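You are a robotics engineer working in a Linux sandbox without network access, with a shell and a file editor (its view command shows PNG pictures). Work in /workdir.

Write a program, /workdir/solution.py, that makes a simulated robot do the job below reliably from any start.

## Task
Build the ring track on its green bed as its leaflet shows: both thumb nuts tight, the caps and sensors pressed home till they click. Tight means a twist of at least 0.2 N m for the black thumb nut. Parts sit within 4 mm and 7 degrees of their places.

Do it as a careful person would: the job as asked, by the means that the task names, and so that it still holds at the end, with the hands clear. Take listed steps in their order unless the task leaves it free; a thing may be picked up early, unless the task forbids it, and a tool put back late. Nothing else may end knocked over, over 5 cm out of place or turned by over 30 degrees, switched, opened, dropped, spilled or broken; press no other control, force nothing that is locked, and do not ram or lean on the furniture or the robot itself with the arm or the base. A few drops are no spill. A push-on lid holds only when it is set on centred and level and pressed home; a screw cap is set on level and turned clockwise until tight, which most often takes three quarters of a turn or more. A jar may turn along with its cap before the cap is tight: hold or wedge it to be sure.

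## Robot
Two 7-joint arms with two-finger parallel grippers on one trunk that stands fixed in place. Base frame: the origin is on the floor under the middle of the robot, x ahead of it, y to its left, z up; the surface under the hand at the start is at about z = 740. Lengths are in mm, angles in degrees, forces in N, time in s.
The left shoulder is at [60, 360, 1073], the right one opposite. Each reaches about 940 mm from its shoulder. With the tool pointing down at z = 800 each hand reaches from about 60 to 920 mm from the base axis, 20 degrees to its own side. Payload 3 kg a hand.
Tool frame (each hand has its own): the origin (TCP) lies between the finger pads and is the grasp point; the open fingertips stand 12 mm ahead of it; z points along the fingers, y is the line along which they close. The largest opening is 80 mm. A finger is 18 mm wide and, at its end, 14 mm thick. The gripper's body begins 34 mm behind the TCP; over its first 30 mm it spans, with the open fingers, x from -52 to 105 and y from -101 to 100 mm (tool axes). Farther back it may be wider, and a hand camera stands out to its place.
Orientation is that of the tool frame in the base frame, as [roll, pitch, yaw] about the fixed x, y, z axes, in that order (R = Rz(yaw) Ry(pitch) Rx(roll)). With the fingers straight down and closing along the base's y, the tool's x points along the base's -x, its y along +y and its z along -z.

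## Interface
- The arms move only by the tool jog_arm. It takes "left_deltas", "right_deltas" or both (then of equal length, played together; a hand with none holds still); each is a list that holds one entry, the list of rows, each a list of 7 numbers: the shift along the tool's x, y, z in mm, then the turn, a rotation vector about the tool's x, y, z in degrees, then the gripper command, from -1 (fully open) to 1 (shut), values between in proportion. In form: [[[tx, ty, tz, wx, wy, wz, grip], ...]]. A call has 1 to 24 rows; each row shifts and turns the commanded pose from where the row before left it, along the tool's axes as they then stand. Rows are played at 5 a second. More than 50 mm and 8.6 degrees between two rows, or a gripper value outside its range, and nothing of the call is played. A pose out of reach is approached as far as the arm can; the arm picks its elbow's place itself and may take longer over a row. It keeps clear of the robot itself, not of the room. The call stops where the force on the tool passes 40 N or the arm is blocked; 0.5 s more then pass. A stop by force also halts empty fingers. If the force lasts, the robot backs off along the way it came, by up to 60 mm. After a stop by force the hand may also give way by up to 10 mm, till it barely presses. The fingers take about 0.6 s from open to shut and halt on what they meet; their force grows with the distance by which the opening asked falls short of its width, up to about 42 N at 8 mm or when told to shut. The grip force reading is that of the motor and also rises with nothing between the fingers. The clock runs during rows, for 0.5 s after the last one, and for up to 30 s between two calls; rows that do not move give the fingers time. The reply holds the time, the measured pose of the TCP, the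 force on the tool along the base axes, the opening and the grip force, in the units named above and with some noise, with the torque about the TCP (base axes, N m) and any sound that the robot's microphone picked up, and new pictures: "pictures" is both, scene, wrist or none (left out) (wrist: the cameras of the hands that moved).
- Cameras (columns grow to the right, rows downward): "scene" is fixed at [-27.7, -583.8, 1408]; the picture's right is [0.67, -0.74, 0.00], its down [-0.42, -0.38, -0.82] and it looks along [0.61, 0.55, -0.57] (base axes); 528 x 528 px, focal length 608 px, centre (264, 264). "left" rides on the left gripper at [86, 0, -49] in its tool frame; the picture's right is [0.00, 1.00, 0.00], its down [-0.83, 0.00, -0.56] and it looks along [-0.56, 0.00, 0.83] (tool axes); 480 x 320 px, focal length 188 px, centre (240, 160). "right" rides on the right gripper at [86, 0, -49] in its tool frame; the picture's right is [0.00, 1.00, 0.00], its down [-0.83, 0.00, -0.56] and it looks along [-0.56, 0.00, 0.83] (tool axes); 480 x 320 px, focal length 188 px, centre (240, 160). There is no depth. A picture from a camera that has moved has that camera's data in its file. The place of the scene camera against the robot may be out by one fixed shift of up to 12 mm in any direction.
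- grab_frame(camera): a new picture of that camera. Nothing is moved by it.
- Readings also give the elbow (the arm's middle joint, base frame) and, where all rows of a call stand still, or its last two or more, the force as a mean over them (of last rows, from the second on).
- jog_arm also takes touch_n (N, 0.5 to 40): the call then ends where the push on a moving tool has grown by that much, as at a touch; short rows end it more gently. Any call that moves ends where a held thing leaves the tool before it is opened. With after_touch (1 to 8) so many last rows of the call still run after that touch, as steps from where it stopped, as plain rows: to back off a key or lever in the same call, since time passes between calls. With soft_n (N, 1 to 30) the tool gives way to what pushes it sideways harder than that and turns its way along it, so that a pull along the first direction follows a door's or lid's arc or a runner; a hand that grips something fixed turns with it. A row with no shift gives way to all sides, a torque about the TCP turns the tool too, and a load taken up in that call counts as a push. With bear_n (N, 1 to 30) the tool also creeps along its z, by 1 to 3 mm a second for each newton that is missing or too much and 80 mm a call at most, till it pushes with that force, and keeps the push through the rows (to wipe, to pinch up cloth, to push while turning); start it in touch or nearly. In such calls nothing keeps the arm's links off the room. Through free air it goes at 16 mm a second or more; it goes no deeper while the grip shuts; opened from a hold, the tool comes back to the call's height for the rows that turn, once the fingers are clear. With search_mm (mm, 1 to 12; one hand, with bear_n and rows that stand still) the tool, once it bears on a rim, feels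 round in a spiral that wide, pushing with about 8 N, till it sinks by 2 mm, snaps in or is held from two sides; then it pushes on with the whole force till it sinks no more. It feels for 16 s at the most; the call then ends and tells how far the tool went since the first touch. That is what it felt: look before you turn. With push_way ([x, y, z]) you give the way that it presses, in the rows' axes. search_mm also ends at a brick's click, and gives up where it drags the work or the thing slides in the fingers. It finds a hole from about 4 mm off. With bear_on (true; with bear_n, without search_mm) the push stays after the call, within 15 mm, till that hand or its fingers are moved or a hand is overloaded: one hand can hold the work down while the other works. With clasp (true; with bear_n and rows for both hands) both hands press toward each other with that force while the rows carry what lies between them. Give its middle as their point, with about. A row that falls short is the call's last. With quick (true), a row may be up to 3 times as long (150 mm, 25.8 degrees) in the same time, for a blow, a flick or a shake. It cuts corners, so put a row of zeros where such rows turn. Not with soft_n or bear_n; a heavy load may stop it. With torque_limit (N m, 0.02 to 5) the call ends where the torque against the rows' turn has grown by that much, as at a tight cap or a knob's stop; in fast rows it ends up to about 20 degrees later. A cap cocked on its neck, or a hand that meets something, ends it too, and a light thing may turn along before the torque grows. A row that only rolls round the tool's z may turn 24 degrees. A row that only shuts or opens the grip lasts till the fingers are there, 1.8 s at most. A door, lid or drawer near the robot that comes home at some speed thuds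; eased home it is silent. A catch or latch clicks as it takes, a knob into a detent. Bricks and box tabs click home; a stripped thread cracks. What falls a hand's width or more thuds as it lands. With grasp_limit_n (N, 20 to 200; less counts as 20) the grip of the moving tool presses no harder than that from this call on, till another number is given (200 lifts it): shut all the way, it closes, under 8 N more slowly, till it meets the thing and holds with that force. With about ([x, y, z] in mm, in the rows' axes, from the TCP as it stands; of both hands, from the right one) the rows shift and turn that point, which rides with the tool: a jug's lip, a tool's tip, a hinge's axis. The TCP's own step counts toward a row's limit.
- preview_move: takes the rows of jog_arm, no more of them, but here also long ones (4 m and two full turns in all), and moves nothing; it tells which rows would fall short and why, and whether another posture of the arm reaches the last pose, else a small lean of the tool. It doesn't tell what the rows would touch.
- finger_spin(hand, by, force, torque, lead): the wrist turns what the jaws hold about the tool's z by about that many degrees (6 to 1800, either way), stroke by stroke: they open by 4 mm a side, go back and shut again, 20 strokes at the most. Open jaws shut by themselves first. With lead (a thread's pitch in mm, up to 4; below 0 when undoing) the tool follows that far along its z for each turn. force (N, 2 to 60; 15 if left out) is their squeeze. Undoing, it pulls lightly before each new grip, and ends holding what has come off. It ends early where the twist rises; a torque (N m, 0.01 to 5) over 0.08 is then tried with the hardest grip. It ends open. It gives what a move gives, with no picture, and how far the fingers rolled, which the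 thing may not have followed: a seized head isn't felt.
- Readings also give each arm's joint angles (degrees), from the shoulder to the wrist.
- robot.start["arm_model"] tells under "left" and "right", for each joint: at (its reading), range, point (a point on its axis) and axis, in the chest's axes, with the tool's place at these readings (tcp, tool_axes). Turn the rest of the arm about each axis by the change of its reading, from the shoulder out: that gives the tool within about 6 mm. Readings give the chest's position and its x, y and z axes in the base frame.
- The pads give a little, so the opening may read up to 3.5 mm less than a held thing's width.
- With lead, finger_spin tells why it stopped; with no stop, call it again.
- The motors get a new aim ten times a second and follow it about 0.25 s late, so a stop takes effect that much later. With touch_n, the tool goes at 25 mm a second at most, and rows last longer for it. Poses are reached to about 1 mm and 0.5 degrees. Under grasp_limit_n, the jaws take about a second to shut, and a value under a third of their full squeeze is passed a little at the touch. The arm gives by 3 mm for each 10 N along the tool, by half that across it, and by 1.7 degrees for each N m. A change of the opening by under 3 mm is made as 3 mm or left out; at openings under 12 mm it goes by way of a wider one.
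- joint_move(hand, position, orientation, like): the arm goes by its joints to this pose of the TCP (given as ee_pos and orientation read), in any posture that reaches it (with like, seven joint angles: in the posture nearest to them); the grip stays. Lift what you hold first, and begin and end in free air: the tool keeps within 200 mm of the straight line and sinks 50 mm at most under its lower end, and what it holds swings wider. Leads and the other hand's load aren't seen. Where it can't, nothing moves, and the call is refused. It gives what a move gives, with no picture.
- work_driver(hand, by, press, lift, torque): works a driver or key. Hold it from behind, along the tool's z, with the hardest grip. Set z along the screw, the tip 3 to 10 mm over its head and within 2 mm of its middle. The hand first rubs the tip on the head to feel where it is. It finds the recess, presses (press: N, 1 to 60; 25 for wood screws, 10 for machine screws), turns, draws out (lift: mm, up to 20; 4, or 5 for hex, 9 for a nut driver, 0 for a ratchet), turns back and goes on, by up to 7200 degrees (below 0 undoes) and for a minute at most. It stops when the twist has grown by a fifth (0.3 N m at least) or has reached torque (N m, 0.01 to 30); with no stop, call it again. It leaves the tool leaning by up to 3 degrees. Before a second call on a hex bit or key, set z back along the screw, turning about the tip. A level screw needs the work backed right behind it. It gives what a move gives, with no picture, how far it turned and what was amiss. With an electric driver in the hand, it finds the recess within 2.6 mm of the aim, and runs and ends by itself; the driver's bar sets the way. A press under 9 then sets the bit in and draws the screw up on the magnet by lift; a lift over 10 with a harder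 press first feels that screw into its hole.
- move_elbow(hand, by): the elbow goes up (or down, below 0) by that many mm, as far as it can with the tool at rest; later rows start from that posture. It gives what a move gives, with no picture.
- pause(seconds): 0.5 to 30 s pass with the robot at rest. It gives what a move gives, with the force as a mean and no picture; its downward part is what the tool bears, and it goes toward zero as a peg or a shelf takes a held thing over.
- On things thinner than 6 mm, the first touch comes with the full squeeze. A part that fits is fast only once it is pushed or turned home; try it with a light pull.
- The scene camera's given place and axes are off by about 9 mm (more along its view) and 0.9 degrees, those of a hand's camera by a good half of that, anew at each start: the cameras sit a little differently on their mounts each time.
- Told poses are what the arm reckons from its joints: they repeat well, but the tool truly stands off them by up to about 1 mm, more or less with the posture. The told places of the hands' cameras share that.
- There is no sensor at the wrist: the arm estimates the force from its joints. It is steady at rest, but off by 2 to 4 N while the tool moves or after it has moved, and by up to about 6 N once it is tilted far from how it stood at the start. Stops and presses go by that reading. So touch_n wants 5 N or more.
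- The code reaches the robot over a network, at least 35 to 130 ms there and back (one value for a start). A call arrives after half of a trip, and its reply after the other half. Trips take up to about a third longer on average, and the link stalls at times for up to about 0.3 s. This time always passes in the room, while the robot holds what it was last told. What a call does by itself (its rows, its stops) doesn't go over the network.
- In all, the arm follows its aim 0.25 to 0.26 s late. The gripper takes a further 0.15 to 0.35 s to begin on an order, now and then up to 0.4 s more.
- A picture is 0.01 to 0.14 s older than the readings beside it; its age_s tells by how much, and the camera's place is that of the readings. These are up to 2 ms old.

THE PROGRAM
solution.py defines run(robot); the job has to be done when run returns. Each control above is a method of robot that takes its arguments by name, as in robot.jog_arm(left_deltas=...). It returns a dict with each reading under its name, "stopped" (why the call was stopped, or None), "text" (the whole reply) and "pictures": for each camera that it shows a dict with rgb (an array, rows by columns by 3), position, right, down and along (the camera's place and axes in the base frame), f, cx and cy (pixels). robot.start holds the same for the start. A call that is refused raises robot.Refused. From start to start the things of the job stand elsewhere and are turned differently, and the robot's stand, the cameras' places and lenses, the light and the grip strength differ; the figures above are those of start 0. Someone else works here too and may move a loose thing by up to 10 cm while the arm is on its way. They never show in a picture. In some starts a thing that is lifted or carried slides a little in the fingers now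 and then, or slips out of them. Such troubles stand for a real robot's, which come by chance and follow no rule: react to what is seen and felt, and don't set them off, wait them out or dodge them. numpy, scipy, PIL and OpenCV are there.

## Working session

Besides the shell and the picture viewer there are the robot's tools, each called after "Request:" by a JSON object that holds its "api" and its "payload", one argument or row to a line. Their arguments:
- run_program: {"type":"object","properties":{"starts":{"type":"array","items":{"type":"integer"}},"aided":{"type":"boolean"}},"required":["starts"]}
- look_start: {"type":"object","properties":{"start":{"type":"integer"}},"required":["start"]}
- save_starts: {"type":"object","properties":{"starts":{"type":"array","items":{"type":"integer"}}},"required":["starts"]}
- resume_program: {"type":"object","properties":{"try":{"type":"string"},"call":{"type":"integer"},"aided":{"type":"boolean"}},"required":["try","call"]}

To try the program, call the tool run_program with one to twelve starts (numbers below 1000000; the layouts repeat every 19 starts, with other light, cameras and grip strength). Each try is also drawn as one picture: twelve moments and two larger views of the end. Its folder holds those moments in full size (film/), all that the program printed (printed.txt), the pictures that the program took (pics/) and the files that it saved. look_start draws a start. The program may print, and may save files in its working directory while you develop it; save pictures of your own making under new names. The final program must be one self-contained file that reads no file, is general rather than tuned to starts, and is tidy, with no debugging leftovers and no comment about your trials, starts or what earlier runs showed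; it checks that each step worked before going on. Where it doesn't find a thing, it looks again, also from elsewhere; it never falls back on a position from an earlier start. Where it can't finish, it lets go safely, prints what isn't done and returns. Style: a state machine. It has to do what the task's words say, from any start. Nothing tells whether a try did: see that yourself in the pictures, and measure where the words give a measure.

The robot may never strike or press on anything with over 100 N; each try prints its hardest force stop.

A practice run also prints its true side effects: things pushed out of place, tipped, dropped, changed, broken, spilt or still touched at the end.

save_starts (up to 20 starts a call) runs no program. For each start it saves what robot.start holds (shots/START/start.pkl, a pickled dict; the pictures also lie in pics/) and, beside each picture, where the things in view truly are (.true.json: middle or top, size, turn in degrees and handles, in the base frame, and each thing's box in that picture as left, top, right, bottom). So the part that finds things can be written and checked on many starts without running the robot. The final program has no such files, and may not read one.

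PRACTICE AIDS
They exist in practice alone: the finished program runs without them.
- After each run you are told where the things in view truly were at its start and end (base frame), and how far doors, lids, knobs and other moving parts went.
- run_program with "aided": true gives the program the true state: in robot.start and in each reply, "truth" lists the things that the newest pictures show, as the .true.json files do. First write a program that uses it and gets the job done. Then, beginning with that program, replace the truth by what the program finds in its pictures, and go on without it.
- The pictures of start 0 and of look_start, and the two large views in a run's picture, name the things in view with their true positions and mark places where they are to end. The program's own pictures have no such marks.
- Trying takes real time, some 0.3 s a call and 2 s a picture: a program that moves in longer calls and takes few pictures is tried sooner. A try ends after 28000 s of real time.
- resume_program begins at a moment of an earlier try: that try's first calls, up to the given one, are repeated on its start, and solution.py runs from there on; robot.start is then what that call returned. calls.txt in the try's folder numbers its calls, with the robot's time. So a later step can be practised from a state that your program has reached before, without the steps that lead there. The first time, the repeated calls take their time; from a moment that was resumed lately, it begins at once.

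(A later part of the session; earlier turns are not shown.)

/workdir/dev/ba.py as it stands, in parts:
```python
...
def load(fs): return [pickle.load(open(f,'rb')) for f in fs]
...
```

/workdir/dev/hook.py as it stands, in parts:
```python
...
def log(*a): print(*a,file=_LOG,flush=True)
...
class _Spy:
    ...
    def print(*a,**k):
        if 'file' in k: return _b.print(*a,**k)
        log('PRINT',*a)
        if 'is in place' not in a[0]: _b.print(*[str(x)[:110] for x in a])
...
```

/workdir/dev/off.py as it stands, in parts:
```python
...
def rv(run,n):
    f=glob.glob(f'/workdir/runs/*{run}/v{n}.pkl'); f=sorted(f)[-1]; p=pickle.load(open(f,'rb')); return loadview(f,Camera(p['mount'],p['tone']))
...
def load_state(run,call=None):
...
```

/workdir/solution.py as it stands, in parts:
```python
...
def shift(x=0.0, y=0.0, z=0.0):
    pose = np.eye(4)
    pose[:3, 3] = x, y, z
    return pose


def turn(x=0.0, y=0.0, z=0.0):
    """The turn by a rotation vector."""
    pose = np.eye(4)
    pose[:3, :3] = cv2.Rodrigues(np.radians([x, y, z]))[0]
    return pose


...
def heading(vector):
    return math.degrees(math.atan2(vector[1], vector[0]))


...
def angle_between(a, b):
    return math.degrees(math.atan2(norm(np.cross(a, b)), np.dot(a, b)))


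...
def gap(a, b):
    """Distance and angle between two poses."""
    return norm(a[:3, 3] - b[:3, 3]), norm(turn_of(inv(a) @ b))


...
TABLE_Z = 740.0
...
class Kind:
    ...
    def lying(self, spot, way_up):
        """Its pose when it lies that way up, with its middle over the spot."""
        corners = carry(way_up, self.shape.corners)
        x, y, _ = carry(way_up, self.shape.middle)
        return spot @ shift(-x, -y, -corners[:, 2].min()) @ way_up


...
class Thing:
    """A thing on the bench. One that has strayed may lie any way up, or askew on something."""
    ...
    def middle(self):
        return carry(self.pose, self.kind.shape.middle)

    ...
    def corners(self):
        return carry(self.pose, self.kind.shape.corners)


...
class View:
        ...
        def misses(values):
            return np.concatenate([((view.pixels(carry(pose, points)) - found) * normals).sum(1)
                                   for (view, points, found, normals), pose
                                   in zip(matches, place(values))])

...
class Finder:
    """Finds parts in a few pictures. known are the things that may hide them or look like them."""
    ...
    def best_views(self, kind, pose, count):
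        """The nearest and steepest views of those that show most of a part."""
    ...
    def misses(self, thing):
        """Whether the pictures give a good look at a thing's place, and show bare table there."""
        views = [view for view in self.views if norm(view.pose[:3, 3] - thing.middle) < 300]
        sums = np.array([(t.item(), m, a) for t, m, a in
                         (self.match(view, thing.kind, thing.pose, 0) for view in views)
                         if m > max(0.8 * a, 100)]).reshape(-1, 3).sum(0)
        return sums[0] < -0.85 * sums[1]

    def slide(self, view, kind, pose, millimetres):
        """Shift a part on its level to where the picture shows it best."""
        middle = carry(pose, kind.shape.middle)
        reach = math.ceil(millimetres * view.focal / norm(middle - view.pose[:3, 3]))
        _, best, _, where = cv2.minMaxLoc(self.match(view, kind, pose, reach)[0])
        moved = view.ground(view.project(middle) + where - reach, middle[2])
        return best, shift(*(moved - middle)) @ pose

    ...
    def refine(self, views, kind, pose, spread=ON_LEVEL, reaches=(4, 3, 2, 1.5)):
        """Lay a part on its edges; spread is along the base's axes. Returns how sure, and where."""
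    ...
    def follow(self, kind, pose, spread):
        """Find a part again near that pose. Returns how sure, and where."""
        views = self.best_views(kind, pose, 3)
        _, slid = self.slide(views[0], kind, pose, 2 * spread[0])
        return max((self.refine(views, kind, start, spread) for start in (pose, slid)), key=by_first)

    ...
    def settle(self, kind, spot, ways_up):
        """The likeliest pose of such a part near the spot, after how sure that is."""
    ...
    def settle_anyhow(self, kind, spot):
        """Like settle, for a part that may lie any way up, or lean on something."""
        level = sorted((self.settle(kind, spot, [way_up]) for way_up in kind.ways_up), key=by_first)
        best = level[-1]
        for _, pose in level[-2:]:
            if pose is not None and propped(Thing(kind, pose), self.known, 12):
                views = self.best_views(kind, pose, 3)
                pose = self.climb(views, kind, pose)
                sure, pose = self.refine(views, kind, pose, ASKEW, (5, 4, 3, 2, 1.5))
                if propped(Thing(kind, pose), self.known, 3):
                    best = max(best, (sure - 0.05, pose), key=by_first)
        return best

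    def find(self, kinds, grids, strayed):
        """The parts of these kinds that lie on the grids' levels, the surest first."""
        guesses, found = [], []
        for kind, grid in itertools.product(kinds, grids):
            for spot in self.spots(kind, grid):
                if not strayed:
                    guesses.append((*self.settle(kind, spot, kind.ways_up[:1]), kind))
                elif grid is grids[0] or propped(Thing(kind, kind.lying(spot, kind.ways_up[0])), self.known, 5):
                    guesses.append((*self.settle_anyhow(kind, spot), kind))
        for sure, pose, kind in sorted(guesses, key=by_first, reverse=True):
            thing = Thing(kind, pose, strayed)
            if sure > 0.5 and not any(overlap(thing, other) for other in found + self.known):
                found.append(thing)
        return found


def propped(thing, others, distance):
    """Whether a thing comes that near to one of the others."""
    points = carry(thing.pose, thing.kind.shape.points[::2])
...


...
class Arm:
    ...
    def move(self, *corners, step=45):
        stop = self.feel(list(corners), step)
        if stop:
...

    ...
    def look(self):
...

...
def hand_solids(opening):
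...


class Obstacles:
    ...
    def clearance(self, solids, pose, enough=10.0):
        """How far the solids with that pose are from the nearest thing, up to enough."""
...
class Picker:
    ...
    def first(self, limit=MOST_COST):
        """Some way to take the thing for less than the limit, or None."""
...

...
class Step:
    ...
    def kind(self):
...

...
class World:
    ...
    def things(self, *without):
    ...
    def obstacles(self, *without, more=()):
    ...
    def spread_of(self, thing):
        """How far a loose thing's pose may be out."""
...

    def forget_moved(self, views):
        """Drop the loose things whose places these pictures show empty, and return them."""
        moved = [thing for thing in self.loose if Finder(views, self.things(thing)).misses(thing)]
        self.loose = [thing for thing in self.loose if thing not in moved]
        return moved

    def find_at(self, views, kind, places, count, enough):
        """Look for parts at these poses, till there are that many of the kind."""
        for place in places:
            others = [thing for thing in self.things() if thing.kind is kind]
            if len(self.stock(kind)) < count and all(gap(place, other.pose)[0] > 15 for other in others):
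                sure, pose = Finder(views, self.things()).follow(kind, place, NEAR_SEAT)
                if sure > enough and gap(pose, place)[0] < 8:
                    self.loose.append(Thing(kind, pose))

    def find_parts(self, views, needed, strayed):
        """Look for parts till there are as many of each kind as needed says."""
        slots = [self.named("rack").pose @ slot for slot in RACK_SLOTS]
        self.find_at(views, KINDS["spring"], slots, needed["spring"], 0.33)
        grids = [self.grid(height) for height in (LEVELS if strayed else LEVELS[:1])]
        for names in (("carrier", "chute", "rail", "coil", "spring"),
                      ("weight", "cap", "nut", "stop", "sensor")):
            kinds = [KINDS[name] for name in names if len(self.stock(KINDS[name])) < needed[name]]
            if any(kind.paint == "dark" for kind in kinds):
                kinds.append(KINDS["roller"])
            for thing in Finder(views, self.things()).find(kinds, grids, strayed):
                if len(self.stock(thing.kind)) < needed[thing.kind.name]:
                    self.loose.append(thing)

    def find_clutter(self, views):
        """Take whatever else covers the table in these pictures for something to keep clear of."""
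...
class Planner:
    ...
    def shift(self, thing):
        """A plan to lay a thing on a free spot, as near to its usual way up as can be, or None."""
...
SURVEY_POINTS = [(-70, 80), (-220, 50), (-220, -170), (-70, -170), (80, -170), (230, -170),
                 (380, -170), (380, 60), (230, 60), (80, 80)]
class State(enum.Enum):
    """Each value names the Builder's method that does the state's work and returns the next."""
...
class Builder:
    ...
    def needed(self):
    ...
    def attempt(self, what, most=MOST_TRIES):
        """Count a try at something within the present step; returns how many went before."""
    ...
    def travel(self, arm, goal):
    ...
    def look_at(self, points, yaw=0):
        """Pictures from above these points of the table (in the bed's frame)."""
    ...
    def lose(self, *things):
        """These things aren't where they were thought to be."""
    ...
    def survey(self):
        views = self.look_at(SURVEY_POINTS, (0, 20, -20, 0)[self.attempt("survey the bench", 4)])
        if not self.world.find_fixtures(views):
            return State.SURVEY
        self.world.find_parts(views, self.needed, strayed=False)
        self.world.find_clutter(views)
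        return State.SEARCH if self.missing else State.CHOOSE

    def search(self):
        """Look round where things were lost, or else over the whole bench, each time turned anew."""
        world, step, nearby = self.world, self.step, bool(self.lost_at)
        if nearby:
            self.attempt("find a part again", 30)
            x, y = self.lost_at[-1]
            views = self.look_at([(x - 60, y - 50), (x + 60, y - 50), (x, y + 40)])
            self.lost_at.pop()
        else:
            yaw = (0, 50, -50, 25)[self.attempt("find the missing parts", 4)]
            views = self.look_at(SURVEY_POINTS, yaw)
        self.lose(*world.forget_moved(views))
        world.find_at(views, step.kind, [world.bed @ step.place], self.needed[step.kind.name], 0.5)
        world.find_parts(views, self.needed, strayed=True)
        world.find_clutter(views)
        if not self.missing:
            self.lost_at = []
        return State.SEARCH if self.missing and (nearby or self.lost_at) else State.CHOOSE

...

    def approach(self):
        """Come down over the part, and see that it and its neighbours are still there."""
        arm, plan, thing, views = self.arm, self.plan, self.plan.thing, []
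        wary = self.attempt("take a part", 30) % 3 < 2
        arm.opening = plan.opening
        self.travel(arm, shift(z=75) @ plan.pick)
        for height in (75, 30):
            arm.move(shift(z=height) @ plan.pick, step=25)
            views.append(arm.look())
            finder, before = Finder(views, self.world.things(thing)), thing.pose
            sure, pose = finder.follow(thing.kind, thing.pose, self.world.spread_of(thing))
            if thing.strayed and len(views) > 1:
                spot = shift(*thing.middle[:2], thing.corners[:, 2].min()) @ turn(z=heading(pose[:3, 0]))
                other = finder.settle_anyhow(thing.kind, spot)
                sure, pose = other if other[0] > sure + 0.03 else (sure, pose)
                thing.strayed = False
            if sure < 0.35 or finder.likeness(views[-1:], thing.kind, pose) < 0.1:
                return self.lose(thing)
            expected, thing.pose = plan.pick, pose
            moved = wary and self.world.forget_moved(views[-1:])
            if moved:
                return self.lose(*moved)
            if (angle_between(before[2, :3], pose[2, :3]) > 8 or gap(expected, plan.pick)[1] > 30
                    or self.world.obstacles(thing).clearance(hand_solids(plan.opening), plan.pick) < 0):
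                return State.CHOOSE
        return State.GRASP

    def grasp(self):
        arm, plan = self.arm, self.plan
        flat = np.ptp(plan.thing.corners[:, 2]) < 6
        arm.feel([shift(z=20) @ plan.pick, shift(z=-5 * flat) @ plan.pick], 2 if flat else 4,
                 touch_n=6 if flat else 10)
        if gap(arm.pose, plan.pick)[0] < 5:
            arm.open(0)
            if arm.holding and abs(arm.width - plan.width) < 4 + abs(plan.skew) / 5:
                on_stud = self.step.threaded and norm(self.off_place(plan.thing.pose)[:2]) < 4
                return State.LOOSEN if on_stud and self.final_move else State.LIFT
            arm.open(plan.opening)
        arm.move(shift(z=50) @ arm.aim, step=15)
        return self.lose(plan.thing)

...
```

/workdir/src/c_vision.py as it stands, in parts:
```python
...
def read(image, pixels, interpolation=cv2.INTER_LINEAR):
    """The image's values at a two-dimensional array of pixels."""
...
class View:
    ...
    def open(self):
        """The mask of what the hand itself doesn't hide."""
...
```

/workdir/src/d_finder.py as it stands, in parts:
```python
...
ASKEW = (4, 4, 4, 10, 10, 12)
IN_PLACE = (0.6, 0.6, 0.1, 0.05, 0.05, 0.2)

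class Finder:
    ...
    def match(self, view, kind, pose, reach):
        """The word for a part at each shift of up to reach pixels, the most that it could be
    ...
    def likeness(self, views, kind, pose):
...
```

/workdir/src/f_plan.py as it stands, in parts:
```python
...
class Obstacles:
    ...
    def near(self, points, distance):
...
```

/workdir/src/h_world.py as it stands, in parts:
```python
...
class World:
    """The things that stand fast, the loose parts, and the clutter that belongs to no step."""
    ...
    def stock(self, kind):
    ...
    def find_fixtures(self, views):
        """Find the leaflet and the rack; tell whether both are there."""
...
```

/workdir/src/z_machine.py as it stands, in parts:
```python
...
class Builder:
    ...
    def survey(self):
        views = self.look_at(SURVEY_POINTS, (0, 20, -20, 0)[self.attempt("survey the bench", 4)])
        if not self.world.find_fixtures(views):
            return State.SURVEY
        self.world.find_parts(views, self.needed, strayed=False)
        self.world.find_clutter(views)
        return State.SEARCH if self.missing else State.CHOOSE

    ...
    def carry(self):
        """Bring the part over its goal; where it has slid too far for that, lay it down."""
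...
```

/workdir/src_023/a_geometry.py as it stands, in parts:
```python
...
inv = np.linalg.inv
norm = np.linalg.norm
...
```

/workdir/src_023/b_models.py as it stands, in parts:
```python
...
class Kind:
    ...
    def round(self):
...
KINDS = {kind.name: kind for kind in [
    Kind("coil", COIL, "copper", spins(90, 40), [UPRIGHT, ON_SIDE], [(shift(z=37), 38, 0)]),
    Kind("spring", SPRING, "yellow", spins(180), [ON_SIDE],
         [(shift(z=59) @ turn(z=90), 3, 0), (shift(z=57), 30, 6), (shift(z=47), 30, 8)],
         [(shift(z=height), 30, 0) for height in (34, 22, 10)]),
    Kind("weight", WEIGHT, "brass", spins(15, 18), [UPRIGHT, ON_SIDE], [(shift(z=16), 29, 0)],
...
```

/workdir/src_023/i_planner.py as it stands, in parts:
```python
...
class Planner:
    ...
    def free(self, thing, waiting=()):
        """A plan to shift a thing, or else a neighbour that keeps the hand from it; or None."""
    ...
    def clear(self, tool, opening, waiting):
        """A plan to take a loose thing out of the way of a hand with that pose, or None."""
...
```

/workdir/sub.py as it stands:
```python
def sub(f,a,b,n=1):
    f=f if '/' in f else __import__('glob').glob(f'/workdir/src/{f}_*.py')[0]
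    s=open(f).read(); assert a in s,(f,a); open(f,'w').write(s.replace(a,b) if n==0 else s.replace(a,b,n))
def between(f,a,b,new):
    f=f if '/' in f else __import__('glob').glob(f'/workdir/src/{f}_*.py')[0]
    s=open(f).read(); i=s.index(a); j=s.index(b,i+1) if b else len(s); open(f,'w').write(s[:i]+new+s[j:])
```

```bash
cd /workdir && python - <<'EOF'
from sub import *
sub('d','''        views = self.best_views(kind, pose, 3)
        _, slid = self.slide(views[0], kind, pose, 2 * spread[0])
        return max(''','''        views, most = self.best_views(kind, pose, 3), 2 * np.array(spread[:3])
        by = (self.slide(views[0], kind, pose, most.max())[1] - pose)[:3, 3]
        slid = shift(*np.clip(by, -most, most)) @ pose
        return max(''')
sub('d','''                if propped(Thing(kind, pose), self.known, 3):
''','''                leaning = Thing(kind, pose)
                if propped(leaning, self.known, 3) and leaning.corners[:, 2].min() > TABLE_Z - 5:
''')
sub('d','''    def find(self, kinds, grids, strayed):
        """The parts of these kinds that lie on the grids' levels, the surest first."""
''','''    def find(self, kinds, grids, strayed, enough):
        """The parts of these kinds that lie on the grids' levels, the surest first."""
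''')
sub('d','''                if not strayed:
                    guesses.append((*self.settle(kind, spot, kind.ways_up[:1]), kind))
                elif grid is grids[0] or propped(Thing(kind, kind.lying(spot, kind.ways_up[0])), self.known, 5):
''','''                lying = Thing(kind, kind.lying(spot, kind.ways_up[0]))
                if not strayed:
                    guesses.append((*self.settle(kind, spot, kind.ways_up[:1]), kind))
                elif grid is grids[0] or propped(lying, self.known, 5):
''')
sub('d','if sure > 0.5 and not any(','if sure > enough and not any(')
between('h','    def forget_moved','    def find_at','''    def moved(self, views):
        """The loose things whose places these pictures show empty."""
        return [thing for thing in self.loose if Finder(views, self.things(thing)).misses(thing)]

''')
sub('h','def find_parts(self, views, needed, strayed):','def find_parts(self, views, needed, strayed, enough=0.5):')
sub('h','.find(kinds, grids, strayed)','.find(kinds, grids, strayed, enough)')
between('z','    def search(self):','        world.find_clutter(views)\n        if not self.missing','''    def search(self):
        """Look round where things were lost, or else over the whole bench, each time turned anew."""
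        world, step, nearby, rounds = self.world, self.step, bool(self.lost_at), 0
        if nearby:
            self.attempt("find a part again", 30)
            x, y = self.lost_at[-1]
            views = self.look_at([(x - 60, y - 50), (x + 60, y - 50), (x, y + 40)])
            self.lost_at.pop()
        else:
            rounds = self.attempt("find the missing parts", 5)
            views = self.look_at(SURVEY_POINTS, (25, -25, 50, -50, 0)[rounds])
        self.lose(*world.moved(views))
        world.find_at(views, step.kind, [world.bed @ step.place], self.needed[step.kind.name], 0.5)
        world.find_parts(views, self.needed, strayed=True, enough=0.5 - 0.03 * rounds)
''')
between('z','    def approach(self):','    def grasp(self):','''    def approach(self):
        """Come down over the part, and see that it and its neighbours are still there.

        Where these close looks have twice been gainsaid by wider ones, the fingers decide."""
        arm, plan, thing, views = self.arm, self.plan, self.plan.thing, []
        wary = self.attempt("come down on a part", 15) % 3 < 2
        arm.opening = plan.opening
        self.travel(arm, shift(z=75) @ plan.pick)
        for height in (75, 30):
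            arm.move(shift(z=height) @ plan.pick, step=25)
            views.append(arm.look())
            finder, before, expected = Finder(views, self.world.things(thing)), thing.pose, plan.pick
            spread = self.world.spread_of(thing)
            sure, pose = finder.follow(thing.kind, thing.pose, spread)
            if thing.strayed and len(views) > 1:
                spot = shift(*thing.middle[:2], thing.corners[:, 2].min()) @ turn(z=heading(pose[:3, 0]))
                other = finder.settle_anyhow(thing.kind, spot)
                sure, pose = other if other[0] > sure + 0.03 else (sure, pose)
                thing.strayed = False
            if sure > 0.35 and finder.refine(views[-1:], thing.kind, pose, spread, (2, 1.5))[0] > 0.22:
                thing.pose = pose
            elif wary:
                return self.lose(thing)
            moved = wary and self.world.moved(views[-1:])
            if moved:
                return self.lose(*moved)
            if (angle_between(before[2, :3], thing.pose[2, :3]) > 8 or gap(expected, plan.pick)[1] > 30
                    or self.world.obstacles(thing).clearance(hand_solids(plan.opening), plan.pick) < 0):
                return State.CHOOSE
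        del self.tries[self.step, "come down on a part"]
        return State.GRASP

''')
sub('z','''        arm, plan = self.arm, self.plan
        flat = ''','''        arm, plan = self.arm, self.plan
        self.attempt("take a part", 30)
        flat = ''')
EOF
./bd; python dev/lint.py; awk 'length>110' solution.py | head -3
```

```text
2189 lines
lines>110: [1558, 2033]
        plans = (self.free(thing, waiting) for cost, thing in sorted(near, key=by_first, reverse=True) if cost > 1)
        sure, pose = Finder(views, self.world.things(thing)).refine(views, step.kind, goal, (2, 2, 3, 1, 1, 1))
def _extra(r): return [l.replace('the force on the tool changed by as much as was asked','TOUCH').split('; the commanded pose')[0] for l in r['text'].split('\n') if l and not l.startswith(('left_','right_','chest','t:','left joints','right joints','picture','pics/')) and '.png' not in l]
```

```bash
cd /workdir && python - <<'EOF'
from sub import *
sub('i','''        plans = (self.free(thing, waiting) for cost, thing in sorted(near, key=by_first, reverse=True) if cost > 1)
        return next(filter(None, plans), None)
''','''        near.sort(key=by_first, reverse=True)
        return next(filter(None, (self.free(thing, waiting) for cost, thing in near if cost > 1)), None)
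''')
sub('z','.refine(views, step.kind, goal, (2, 2, 3, 1, 1, 1))','.refine(views, step.kind, goal, SEATED)')
sub('d','IN_PLACE = (','SEATED = (2, 2, 3, 1, 1, 1)\nIN_PLACE = (')
EOF
cat > dev/t_last.py <<'EOF'
exec(open('/workdir/dev/off.py').read())
NM={'weight':'balance weight','nut':'black thumb nut','rail':'cover rail','stop':'end stop','coil':'magnet coil','chute':'ring chute','carrier':'track carrier','cap':'weight cap','spring':'leaf spring','sensor':'ring sensor'}
R=[]
for d in sorted(sum((glob.glob(f'runs/{a}*') for a in sys.argv[1:]),[])):
    run=d.split('/')[-1]; rec=pickle.load(open(d+'/rec.pkl','rb')); st='';call=0
    for l in open(d+'/log.txt'):
        if l.startswith('STATE'): st=l.split()[1]; call=int(l.split()[-1])
        if st=='approach' and l.startswith('   view') and call<530:
            n=l.split()[1]; k,P=[(k,P) for m,k,P in rec if m==n][0]; v=rv(run,n); w,*_=load_state(run,call)
            t=min(w.stock(KINDS[k]),key=lambda t:gap(t.pose,P)[0]); F=Finder([v],w.things(t)); sp=w.spread_of(t)
            s=F.refine([v],KINDS[k],P,sp,(2,1.5))[0]; m=carry(P,KINDS[k].shape.middle)
            e=min([norm(x['centre']-m) for x in v.truth if x['name']==NM[k]],default=99)
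            R.append((round(s,2),round(F.likeness([v],KINDS[k],P),2),round(e),k,run[-3:],n))
R.sort()
print('there',*[r for r in R if r[2]<5][:10],sep='\n'); print('gone',*[r for r in R if r[2]>=5],sep='\n'); print(len(R))
EOF
python dev/t_last.py 019 022 023 024 | sed 's/np.float64//g'
```

```text
there
((0.29), (0.1), 2, 'spring', '132', '41')
((0.3), (-0.17), 1, 'sensor', '132', '192')
((0.31), (-0.14), 1, 'sensor', '132', '187')
((0.31), (0.06), 1, 'spring', '131', '31')
((0.4), (0.25), 1, 'spring', '129', '36')
((0.44), (0.29), 1, 'cap', 't96', '89')
((0.48), (0.44), 1, 'spring', '129', '37')
((0.5), (0.3), 1, 'sensor', '132', '191')
((0.52), (0.34), 2, 'spring', '124', '31')
((0.52), (0.35), 0, 'sensor', '125', '133')
gone
((-0.48), (-0.98), 88, 'cap', '126', '71')
((-0.48), (-0.96), 95, 'cap', '119', '77')
((-0.47), (-0.98), 57, 'cap', '131', '68')
((-0.4), (-0.87), 95, 'coil', '129', '24')
((0.02), (-0.21), 75, 'chute', '122', '92')
727
```

```bash
cd /workdir && sed -i 's/spread, (2, 1.5))\[0\] > 0.22/spread, (2, 1.5))[0] > 0.17/' src/z_machine.py && cat > dev/slips.py <<'EOF'
import glob,re,sys,numpy as np
for d in sorted(sum((glob.glob(f'/workdir/runs/{a}*') for a in sys.argv[1:]),[])):
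    st='';p0=None
    for l in open(d+'/log.txt'):
        if l.startswith('STATE'): st=l[6:].strip()
        m=re.match(r' +#(\d+) \w+ \w t(\d+) \[([^\]]*)\]',l)
        if m:
            p=np.array(m[3].split(),float); t=int(m[2])
            if st.startswith('grasp'): p0,t0=p,t
            if 'left the tool' in l: print(d[-12:],st,'dt',t-t0,'moved',(p-p0).round())
EOF
python dev/slips.py 018 019 022 023 024; ./bd drop=0.35
```

```text
022_start114 carry left weight call 152 dt 5 moved [25. 57. 95.]
022_start114 carry left nut call 592 dt 3 moved [-1. -2. 31.]
022_start114 carry stop call 692 dt 3 moved [35. 82. 76.]
022_start114 lift left sensor call 759 dt 1 moved [-1.  0. 35.]
023_start123 lift right weight call 196 dt 1 moved [-0.  0. 36.]
023_start123 carry right weight call 216 dt 4 moved [ -0.  -1. 115.]
023_start123 lift carrier call 304 dt 2 moved [ 0.  1. 35.]
024_start116 lift right weight call 150 dt 1 moved [-0.  0. 35.]
024_start121 carry right weight call 148 dt 4 moved [ -4.  -2. 113.]
024_start129 lift carrier call 234 dt 1 moved [-0.  0. 34.]
024_start129 carry stop call 369 dt 4 moved [ 12. -33. 145.]
024_start132 carry rail call 377 dt 4 moved [ -50. -108.  125.]
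2190 lines
```

Request:
{"api": "run_program", "payload": {
  "starts": [132,133,134,135],
  "aided": true
}}

```text
start 132: the program ran to its end; ended at 517 s after 283 calls; force stops 0; side effects: none; picture: runs/025_start132/film.png
truly, at the start (base frame, mm): leaf spring middle [474.0, -186.0, 780.0], turned -90.0 degrees; leaf spring middle [522.0, -190.0, 780.0], turned -90.0 degrees; magnet coil middle [400.0, -233.0, 760.0], turned 7.0 degrees; balance weight middle [434.0, -19.0, 749.0], turned -131.0 degrees; balance weight middle [584.0, -233.0, 749.0], turned 54.0 degrees; track carrier middle [414.0, 71.0, 768.0], turned 168.0 degrees; ring chute middle [453.0, 185.0, 750.0], turned -2.0 degrees; cover rail middle [525.0, 304.0, 744.0], turned 5.0 degrees; end stop middle [665.0, -339.0, 747.0], turned -87.0 degrees; weight cap middle [382.0, -2.0, 746.0], turned -77.0 degrees; weight cap middle [477.0, -382.0, 746.0], turned 99.0 degrees; black thumb nut middle [458.0, -231.0, 749.0], turned -104.0 degrees; black thumb nut middle [522.0, -351.0, 749.0], turned 34.0 degrees; ring sensor middle [574.0, 122.0, 748.0], turned 98.0 degrees; ring sensor middle [412.0, -325.0, 748.0], turned -18.0 degrees; roller cap middle [479.0, -417.0, 746.0], turned -90.0 degrees
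truly, at the end (base frame, mm): leaf spring middle [544.0, 43.0, 797.0], turned -90.0 degrees; magnet coil middle [544.0, -10.0, 780.0], turned 90.0 degrees; balance weight middle [434.0, -19.0, 749.0], turned -131.0 degrees; balance weight middle [584.0, -233.0, 749.0], turned 54.0 degrees; track carrier middle [414.0, 71.0, 768.0], turned 168.0 degrees; ring chute middle [453.0, 185.0, 750.0], turned -2.0 degrees; cover rail middle [525.0, 304.0, 744.0], turned 5.0 degrees; end stop middle [665.0, -339.0, 747.0], turned -87.0 degrees; weight cap middle [382.0, -2.0, 746.0], turned -77.0 degrees; weight cap middle [477.0, -382.0, 746.0], turned 99.0 degrees; black thumb nut middle [410.0, -257.0, 749.0], turned -104.0 degrees; black thumb nut middle [522.0, -351.0, 749.0], turned 34.0 degrees; ring sensor middle [574.0, 122.0, 748.0], turned 98.0 degrees; ring sensor middle [412.0, -325.0, 748.0], turned -18.0 degrees; ring track leaflet middle [806.0, -10.0, 873.0], turned -90.0 degrees; roller cap middle [479.0, -417.0, 746.0], turned -90.0 degrees
carry: injected drop
Giving up: too many tries to find the missing parts
Not done: right spring, left weight, right weight, left cap, right cap, carrier, chute, rail, left nut, right

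start 133: the program ran to its end; ended at 512 s after 267 calls; force stops 0; side effects: none; picture: runs/025_start133/film.png
truly, at the start (base frame, mm): leaf spring middle [524.0, -186.0, 780.0], turned -90.0 degrees; leaf spring middle [572.0, -190.0, 780.0], turned -90.0 degrees; magnet coil middle [689.0, -99.0, 760.0], turned 20.0 degrees; balance weight middle [433.0, -54.0, 749.0], turned -80.0 degrees; balance weight middle [570.0, -248.0, 749.0], turned -41.0 degrees; track carrier middle [707.0, 65.0, 768.0], turned -91.0 degrees; ring chute middle [643.0, 246.0, 750.0], turned -2.0 degrees; cover rail middle [464.0, 234.0, 744.0], turned -72.0 degrees; end stop middle [500.0, -336.0, 747.0], turned -7.0 degrees; weight cap middle [648.0, -326.0, 746.0], turned 102.0 degrees; weight cap middle [696.0, -298.0, 746.0], turned -16.0 degrees; black thumb nut middle [491.0, -278.0, 749.0], turned 117.0 degrees; black thumb nut middle [571.0, -384.0, 749.0], turned -147.0 degrees; ring sensor middle [703.0, -363.0, 748.0], turned -128.0 degrees; ring sensor middle [658.0, 39.0, 748.0], turned -63.0 degrees; roller cap middle [529.0, -417.0, 746.0], turned -90.0 degrees
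truly, at the end (base frame, mm): leaf spring middle [594.0, -63.0, 797.0], turned -90.0 degrees; leaf spring middle [594.0, 43.0, 797.0], turned -90.0 degrees; magnet coil middle [594.0, -10.0, 780.0], turned 180.0 degrees; balance weight middle [594.0, 84.0, 769.0], turned 11.0 degrees; balance weight middle [594.0, -104.0, 769.0], turned -174.0 degrees; track carrier middle [707.0, 65.0, 768.0], turned -91.0 degrees; ring chute middle [643.0, 246.0, 750.0], turned -2.0 degrees; cover rail middle [464.0, 234.0, 744.0], turned -72.0 degrees; end stop middle [500.0, -336.0, 747.0], turned -7.0 degrees; weight cap middle [617.0, -76.0, 769.0], turned -166.0 degrees; weight cap middle [594.0, 84.0, 786.0], turned 25.0 degrees; black thumb nut middle [491.0, -278.0, 749.0], turned 117.0 degrees; black thumb nut middle [571.0, -384.0, 749.0], turned -147.0 degrees; ring sensor middle [703.0, -363.0, 748.0], turned -128.0 degrees; ring sensor middle [453.0, 52.0, 748.0], turned 78.0 degrees; ring track leaflet middle [859.0, -13.0, 873.0], turned -91.0 degrees
carry: injected drop
carry: injected drop
Giving up: too many tries to find a way to take the right cap
Not done: right cap, carrier, chute, rail, left nut, right nut, stop, left sensor, right sensor

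start 134: the program ran to its end; ended at 1272 s after 556 calls; force stops 0; side effects: none; picture: runs/025_start134/film.png
truly, at the start (base frame, mm): leaf spring middle [474.0, -86.0, 780.0], turned -90.0 degrees; leaf spring middle [522.0, -90.0, 780.0], turned -90.0 degrees; magnet coil middle [389.0, -122.0, 760.0], turned -140.0 degrees; balance weight middle [391.0, 33.0, 749.0], turned 88.0 degrees; balance weight middle [486.0, 94.0, 749.0], turned -127.0 degrees; track carrier middle [565.0, 230.0, 768.0], turned 170.0 degrees; ring chute middle [574.0, 332.0, 750.0], turned 2.0 degrees; cover rail middle [484.0, 398.0, 744.0], turned -179.0 degrees; end stop middle [585.0, -160.0, 747.0], turned 21.0 degrees; weight cap middle [520.0, -51.0, 746.0], turned -16.0 degrees; weight cap middle [487.0, -186.0, 746.0], turned -126.0 degrees; black thumb nut middle [466.0, -19.0, 749.0], turned 86.0 degrees; black thumb nut middle [638.0, 14.0, 749.0], turned 49.0 degrees; ring sensor middle [592.0, -269.0, 748.0], turned -109.0 degrees; ring sensor middle [500.0, 195.0, 748.0], turned 176.0 degrees; wire former middle [584.0, -376.0, 751.0], turned -90.0 degrees
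truly, at the end (base frame, mm): leaf spring middle [544.0, 37.0, 797.0], turned -90.0 degrees; leaf spring middle [544.0, 143.0, 797.0], turned -90.0 degrees; magnet coil middle [544.0, 90.0, 780.0], turned -90.0 degrees; balance weight middle [544.0, 184.0, 769.0], turned 114.0 degrees; balance weight middle [544.0, -4.0, 769.0], turned -63.0 degrees; track carrier middle [544.0, 82.0, 843.0], turned -90.0 degrees; ring chute middle [544.0, 79.0, 854.0], turned -90.0 degrees; cover rail middle [544.0, 89.0, 858.0], turned -90.0 degrees; end stop middle [544.0, -18.0, 860.0], turned 90.0 degrees; weight cap middle [544.0, -4.0, 786.0], turned -32.0 degrees; weight cap middle [544.0, 184.0, 786.0], turned -83.0 degrees; black thumb nut middle [554.0, 46.0, 871.0], turned 110.0 degrees; black thumb nut middle [554.0, 118.0, 871.0], turned -65.0 degrees; ring sensor middle [535.0, 167.0, 871.0], turned 164.0 degrees; ring sensor middle [536.0, 10.0, 871.0], turned 139.0 degrees; ring track leaflet middle [806.0, 90.0, 873.0], turned -90.0 degrees
carry: injected drop
carry: injected drop
carry: injected drop
The ring track is built.

start 135: the program ran to its end; ended at 1475 s after 704 calls; force stops 0; side effects: none; picture: runs/025_start135/film.png
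truly, at the start (base frame, mm): leaf spring middle [424.0, -36.0, 780.0], turned -90.0 degrees; leaf spring middle [472.0, -40.0, 780.0], turned -90.0 degrees; magnet coil middle [591.0, 55.0, 760.0], turned 154.0 degrees; balance weight middle [468.0, -103.0, 749.0], turned -162.0 degrees; balance weight middle [351.0, -117.0, 749.0], turned -76.0 degrees; track carrier middle [588.0, 296.0, 768.0], turned -61.0 degrees; ring chute middle [370.0, 118.0, 750.0], turned -123.0 degrees; cover rail middle [414.0, 350.0, 744.0], turned -157.0 degrees; end stop middle [573.0, -127.0, 747.0], turned -47.0 degrees; weight cap middle [552.0, -210.0, 746.0], turned -27.0 degrees; weight cap middle [417.0, -118.0, 746.0], turned 87.0 degrees; black thumb nut middle [701.0, -196.0, 749.0], turned 11.0 degrees; black thumb nut middle [429.0, -182.0, 749.0], turned -172.0 degrees; ring sensor middle [375.0, -216.0, 748.0], turned 27.0 degrees; roller cap middle [429.0, -267.0, 746.0], turned -90.0 degrees; star nut middle [429.0, -332.0, 749.0], turned -90.0 degrees
truly, at the end (base frame, mm): leaf spring middle [494.0, 87.0, 797.0], turned -90.0 degrees; leaf spring middle [494.0, 193.0, 797.0], turned -90.0 degrees; magnet coil middle [494.0, 140.0, 780.0], turned 90.0 degrees; balance weight middle [494.0, 234.0, 769.0], turned -126.0 degrees; balance weight middle [494.0, 46.0, 769.0], turned -96.0 degrees; track carrier middle [495.0, 132.0, 843.0], turned -90.0 degrees; ring chute middle [495.0, 130.0, 854.0], turned -90.0 degrees; cover rail middle [495.0, 139.0, 858.0], turned -90.0 degrees; end stop middle [494.0, 33.0, 860.0], turned -90.0 degrees; weight cap middle [494.0, 234.0, 786.0], turned 20.0 degrees; weight cap middle [494.0, 46.0, 786.0], turned 69.0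 degrees; black thumb nut middle [505.0, 96.0, 871.0], turned -89.0 degrees; black thumb nut middle [505.0, 168.0, 871.0], turned -127.0 degrees; ring sensor middle [487.0, 61.0, 871.0], turned -169.0 degrees; ring sensor middle [487.0, 218.0, 871.0], turned 15.0 degrees; ring track leaflet middle [758.0, 140.0, 873.0], turned -90.0 degrees
carry: injected drop
carry: injected drop
carry: injected drop
carry: the right arm was stopped: stopped in row 5 (right hand): the held thing left the tool; the commanded p
carry: injected drop
carry: injected drop
carry: injected drop
carry: the left arm was stopped: stopped in row 6 (left hand): the held thing left the tool; the commanded pos
The ring track is built.
```

```bash
cd /workdir; python dev/brief.py 025 | sed 's/| carry: injected drop @[a-z ]* call [0-9]* //g' | cut -c1-2400; cat > dev/where.py <<'EOF'
# where.py RUN kind : changes in true place of things of that kind over the views
import pickle,glob,re,sys,numpy as np
run,name=sys.argv[1:3]; last=set()
st=pickle.load(open(sorted(glob.glob(f'/workdir/runs/{run}/state*.pkl'))[0],'rb')); B=np.linalg.inv(st['bed'])
for n in range(int(sys.argv[3]) if len(sys.argv)>3 else 1,2000):
    try: p=pickle.load(open(f'/workdir/runs/{run}/v{n}.pkl','rb'))
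    except FileNotFoundError: break
    for t in p['truth'] or []:
        if name in t['name']:
            c=(B@np.r_[t['centre'],1])[:3]
            if not any(np.linalg.norm(c-np.array(o))<3 for o in last): print('v',n,c.round(),'tilt',t.get('tilt'),end='; '); last.add(tuple(c))
print()
EOF
python dev/where.py 025_start132 spring; python dev/where.py 025_start133 'weight cap'
```

```text
025_start132 survey missing ['cap'] | survey->search coil call 49 | found cap[373 -66 6] tilt0 | INJECT drop left spring [5 -4 150] | found cap[373 -66 6] tilt0 missing ['spring'] | search->search left spring call 118 | found cap[373 -66 6] tilt0 missing ['spring'] | choose->search right spring call 162 | found nut[247 -134 9] tilt0 missing ['spring'] | search->search right spring call 184 | found nut[247 -134 9] tilt0 missing ['spring'] | search->search right spring call 190 | found nut[247 -134 9] tilt0 missing ['spring'] | choose->search right spring call 212 | found nut[247 -134 9] tilt0 missing ['spring'] | choose->search right spring call 235 | found nut[247 -134 9] tilt0 missing ['spring'] | choose->search right spring call 258 | found nut[247 -134 9] tilt0 missing ['spring'] | choose->search right spring call 281 | Giving up: too many tries to find the missing parts @search right spring call 281 | Not done: right spring, left weight, right weight, left cap, right cap, carrier, chute, rail,  @finish right spring call 281 | spins 

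025_start133 sensor [-49 64 8] ASIDE to [-51.7 -125.7] right cost 15.3 | found sensor[-62 -141 8] tilt90 | INJECT drop coil [35 37 135] | found coil[39 109 20] tilt0 | INJECT drop left cap [152 33 129] | found cap[67 23 29] tilt90 | choose->search right cap call 253 | found cap[66 24 29] tilt90 | choose->search right cap call 259 | found cap[67 23 29] tilt90 | Giving up: too many tries to find a way to take the right cap @choose right cap call 265 | Not done: right cap, carrier, chute, rail, left nut, right nut, stop, left sensor, right senso @finish right cap call 265 | spins 

025_start134 survey missing ['cap'] | survey->search coil call 49 | found cap[276 -58 6] tilt0 | carrier [-138 22 27] ASIDE to [-110 -150] left cost 4.2 | found carrier[-110 -149 27] tilt0 | sensor [-105 -43 8] ASIDE to [334.3 -131.8] left cost 14.6 | found sensor[317 -142 8] tilt90 | INJECT drop carrier [-32 -56 138] | found carrier[-7 -102 27] tilt0 | INJECT drop rail [-248 -59 90] | found rail[-257 -46 4] tilt0 | INJECT drop stop [227 34 85] | found stop[227 34 7] tilt0 | stop [227 34 7] ASIDE to [290 -40] right cost 6.2 | found stop[286 -41 7] tilt0 | The ring track is built. @finish None call 554 | spins 1010 900 237! 1020 900 215! 

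025_start135 INJECT drop coil [18 20 136] | found coil[84 146 20] tilt0 | INJECT drop left weight [202 -24 130] | found weight[259 -14 9] tilt0 | INJECT drop left cap [102 -42 130] | found cap[101 -41 6] tilt0 | cap [101 -41 6] ASIDE to [270 -10] right cost 11.2 | SLIP @carry left cap call 243 | found cap[232 37 6] tilt180 | cap [232 37 6] ASIDE to [267 -15.3] left cost 35.2 | cap [232 37 9] ASIDE to [-170 -1.6] right cost 40.2 | found cap[-171 -5 6] tilt0 | cap [-171 -6 6] ASIDE to [263 -94.7] right cost 38.7 | found cap[264 -101 9] tilt90 | cap [264 -101 9] ASIDE to [220 -158.4] right cost 22.7 | found cap[222 -156 6] tilt0 | found cap[272 -14 6] tilt0 | insert right cap call 410 | INJECT drop carrier [-140 72 86] | found carrier[-127 83 27] tilt0 | INJECT drop right nut [154 83 165] | found nut[50 104 9] tilt0 | INJECT drop stop [247 70 76] | found stop[247 70 7] tilt0 | SLIP @carry right sensor call 667 | found sensor[219 -126 8] tilt90 | The ring track is built. @finish None call 702 | spins 1140 900 108! 1010 900 240! 

v 1 [177. -70.  39.] tilt 3; v 1 [181. -22.  39.] tilt 3; v 43 [180. -22.  73.] tilt 3; v 44 [ 151. -400. -693.] tilt 90; v 59 [178. -70.  74.] tilt 2; v 60 [-43.  -2. 100.] tilt 12; v 61 [-45.  -2.  87.] tilt 12; v 62 [-52.  -1.  56.] tilt 12; 
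v 1 [316.  54.   6.] tilt 0; v 1 [288. 102.   6.] tilt 0; v 78 [316.  54.  42.] tilt 0; v 79 [66. 23. 29.] tilt 89; v 84 [288. 101.  41.] tilt 0; v 85 [-94.   0.  74.] tilt 0; v 86 [-94.   0.  62.] tilt 0; v 87 [-94.   0.  46.] tilt 0; 
```

```bash
cd /workdir && cat > dev/t_survey.py <<'EOF'
# scores of true and false candidates in the survey views of aided runs
exec(open('/workdir/dev/off.py').read())
NM={'weight':'balance weight','nut':'black thumb nut','rail':'cover rail','stop':'end stop','coil':'magnet coil','chute':'ring chute','carrier':'track carrier','cap':'weight cap','spring':'leaf spring','sensor':'ring sensor','roller':'bending roller'}
_s=Finder.settle; G=[]
def settle(self,kind,spot,ways):
    r=_s(self,kind,spot,ways)
    if r[1] is not None and kind.name in NM: G.append((r[0],kind,r[1]))
    return r
Finder.settle=settle
for d in sorted(sum((glob.glob(f'runs/{a}*') for a in sys.argv[1:]),[])):
    run=d.split('/')[-1]; w0,arms,steps,pl=load_state(run,60); V=[rv(run,n) for n in range(13,23)]; G.clear()
    T={tuple(t['centre']):t['name'] for v in V for t in v.truth}
    w=World(w0.bed); w.find_fixtures(V); w.find_parts(V,collections.Counter(s.kind.name for s in steps),False)
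    good={};bad=[]
    for s,k,P in G:
        m=carry(P,k.shape.middle); c=min(T,key=lambda c:norm(c-m))
        if T[c]==NM[k.name] and norm(c-m)<5: good[c]=max(good.get(c,(0,)),(round(s,2),k.name))
        else: bad.append((round(s,2),k.name,T[c] if norm(c-m)<25 else tuple(carry(inv(w.bed),m).round()[:2])))
    miss=[(n,c) for c,n in T.items() if n in NM.values() and n not in('leaf spring','bending roller') and c not in good]
    print(run[-8:],'low',*sorted(good.values())[:3],'false',*sorted([b for b in bad if b[2] not in NM.values()],key=by_first)[-2:],'miss',*miss,flush=True)
EOF
(python dev/t_survey.py 025 024 > /tmp/s1.txt &  python dev/t_survey.py 022 023 > /tmp/s2.txt; wait); cat /tmp/s1.txt /tmp/s2.txt | sed 's/np.float64//g; s/[(),'"'"']//g'
```

```text
start116 low 0.54 cap 0.55 cap 0.57 sensor false 0.42 stop -372.0 -186.0 0.42 sensor 192.0 27.0 miss
start119 low 0.62 cap 0.64 cap 0.64 sensor false 0.37 stop 448.0 75.0 0.39 stop 443.0 12.0 miss
start121 low 0.61 sensor 0.65 cap 0.67 weight false 0.38 stop 449.0 76.0 0.42 stop 444.0 12.0 miss
start129 low 0.52 cap 0.61 nut 0.62 sensor false 0.39 cap -16.0 -25.0 0.41 stop 449.0 10.0 miss
start130 low 0.55 cap 0.62 weight 0.64 sensor false 0.39 nut -99.0 11.0 0.4 stop 442.0 13.0 miss
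start131 low 0.56 sensor 0.57 cap 0.59 cap false 0.41 stop 443.0 14.0 0.47 sensor 171.0 82.0 miss
start132 low 0.49 cap 0.62 sensor 0.64 stop false 0.38 stop 450.0 76.0 0.38 stop 440.0 16.0 miss
start132 low 0.49 cap 0.57 stop 0.59 sensor false 0.41 stop 441.0 17.0 0.47 sensor 187.0 38.0 miss
start133 low 0.7 cap 0.7 cap 0.7 sensor false 0.41 stop 443.0 13.0 0.41 stop 448.0 12.0 miss
start134 low 0.49 cap 0.6 roller 0.61 cap false 0.4 stop 444.0 12.0 0.4 roller 6.0 -22.0 miss
start135 low 0.62 cap 0.62 sensor 0.63 cap false 0.41 stop -14.0 -18.0 0.5 stop -372.0 -201.0 miss
start101 low 0.61 sensor 0.62 sensor 0.64 cap false 0.55 sensor 190.0 79.0 0.61 sensor 190.0 23.0 missTraceback (most recent call last):
  File "/workdir/dev/t_survey.py", line 11, in <module>
    run=d.split('/')[-1]; w0,arms,steps,pl=load_state(run,60); V=[rv(run,n) for n in range(13,23)]; G.clear()
                                           ~~~~~~~~~~^^^^^^^^
  File "<string>", line 44, in load_state
IndexError: list index out of range
```

```bash
cd /workdir && python - <<'EOF'
from sub import *
sub('h','strayed, enough=0.5):','strayed, enough):')
sub('z','self.world.find_parts(views, self.needed, strayed=False)','self.world.find_parts(views, self.needed, strayed=False, enough=0.45)')
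sub('dev/t_survey.py','for s in steps),False)','for s in steps),False,.45)')
EOF
./bd; python dev/lint.py; grep -n "find_parts" dev/*.py | cut -c1-150
```

```text
2190 lines
lines>110: []
dev/t_survey.py:13:    w=World(w0.bed); w.find_fixtures(V); w.find_parts(V,collections.Counter(s.kind.name for s in steps),False,.45)
```

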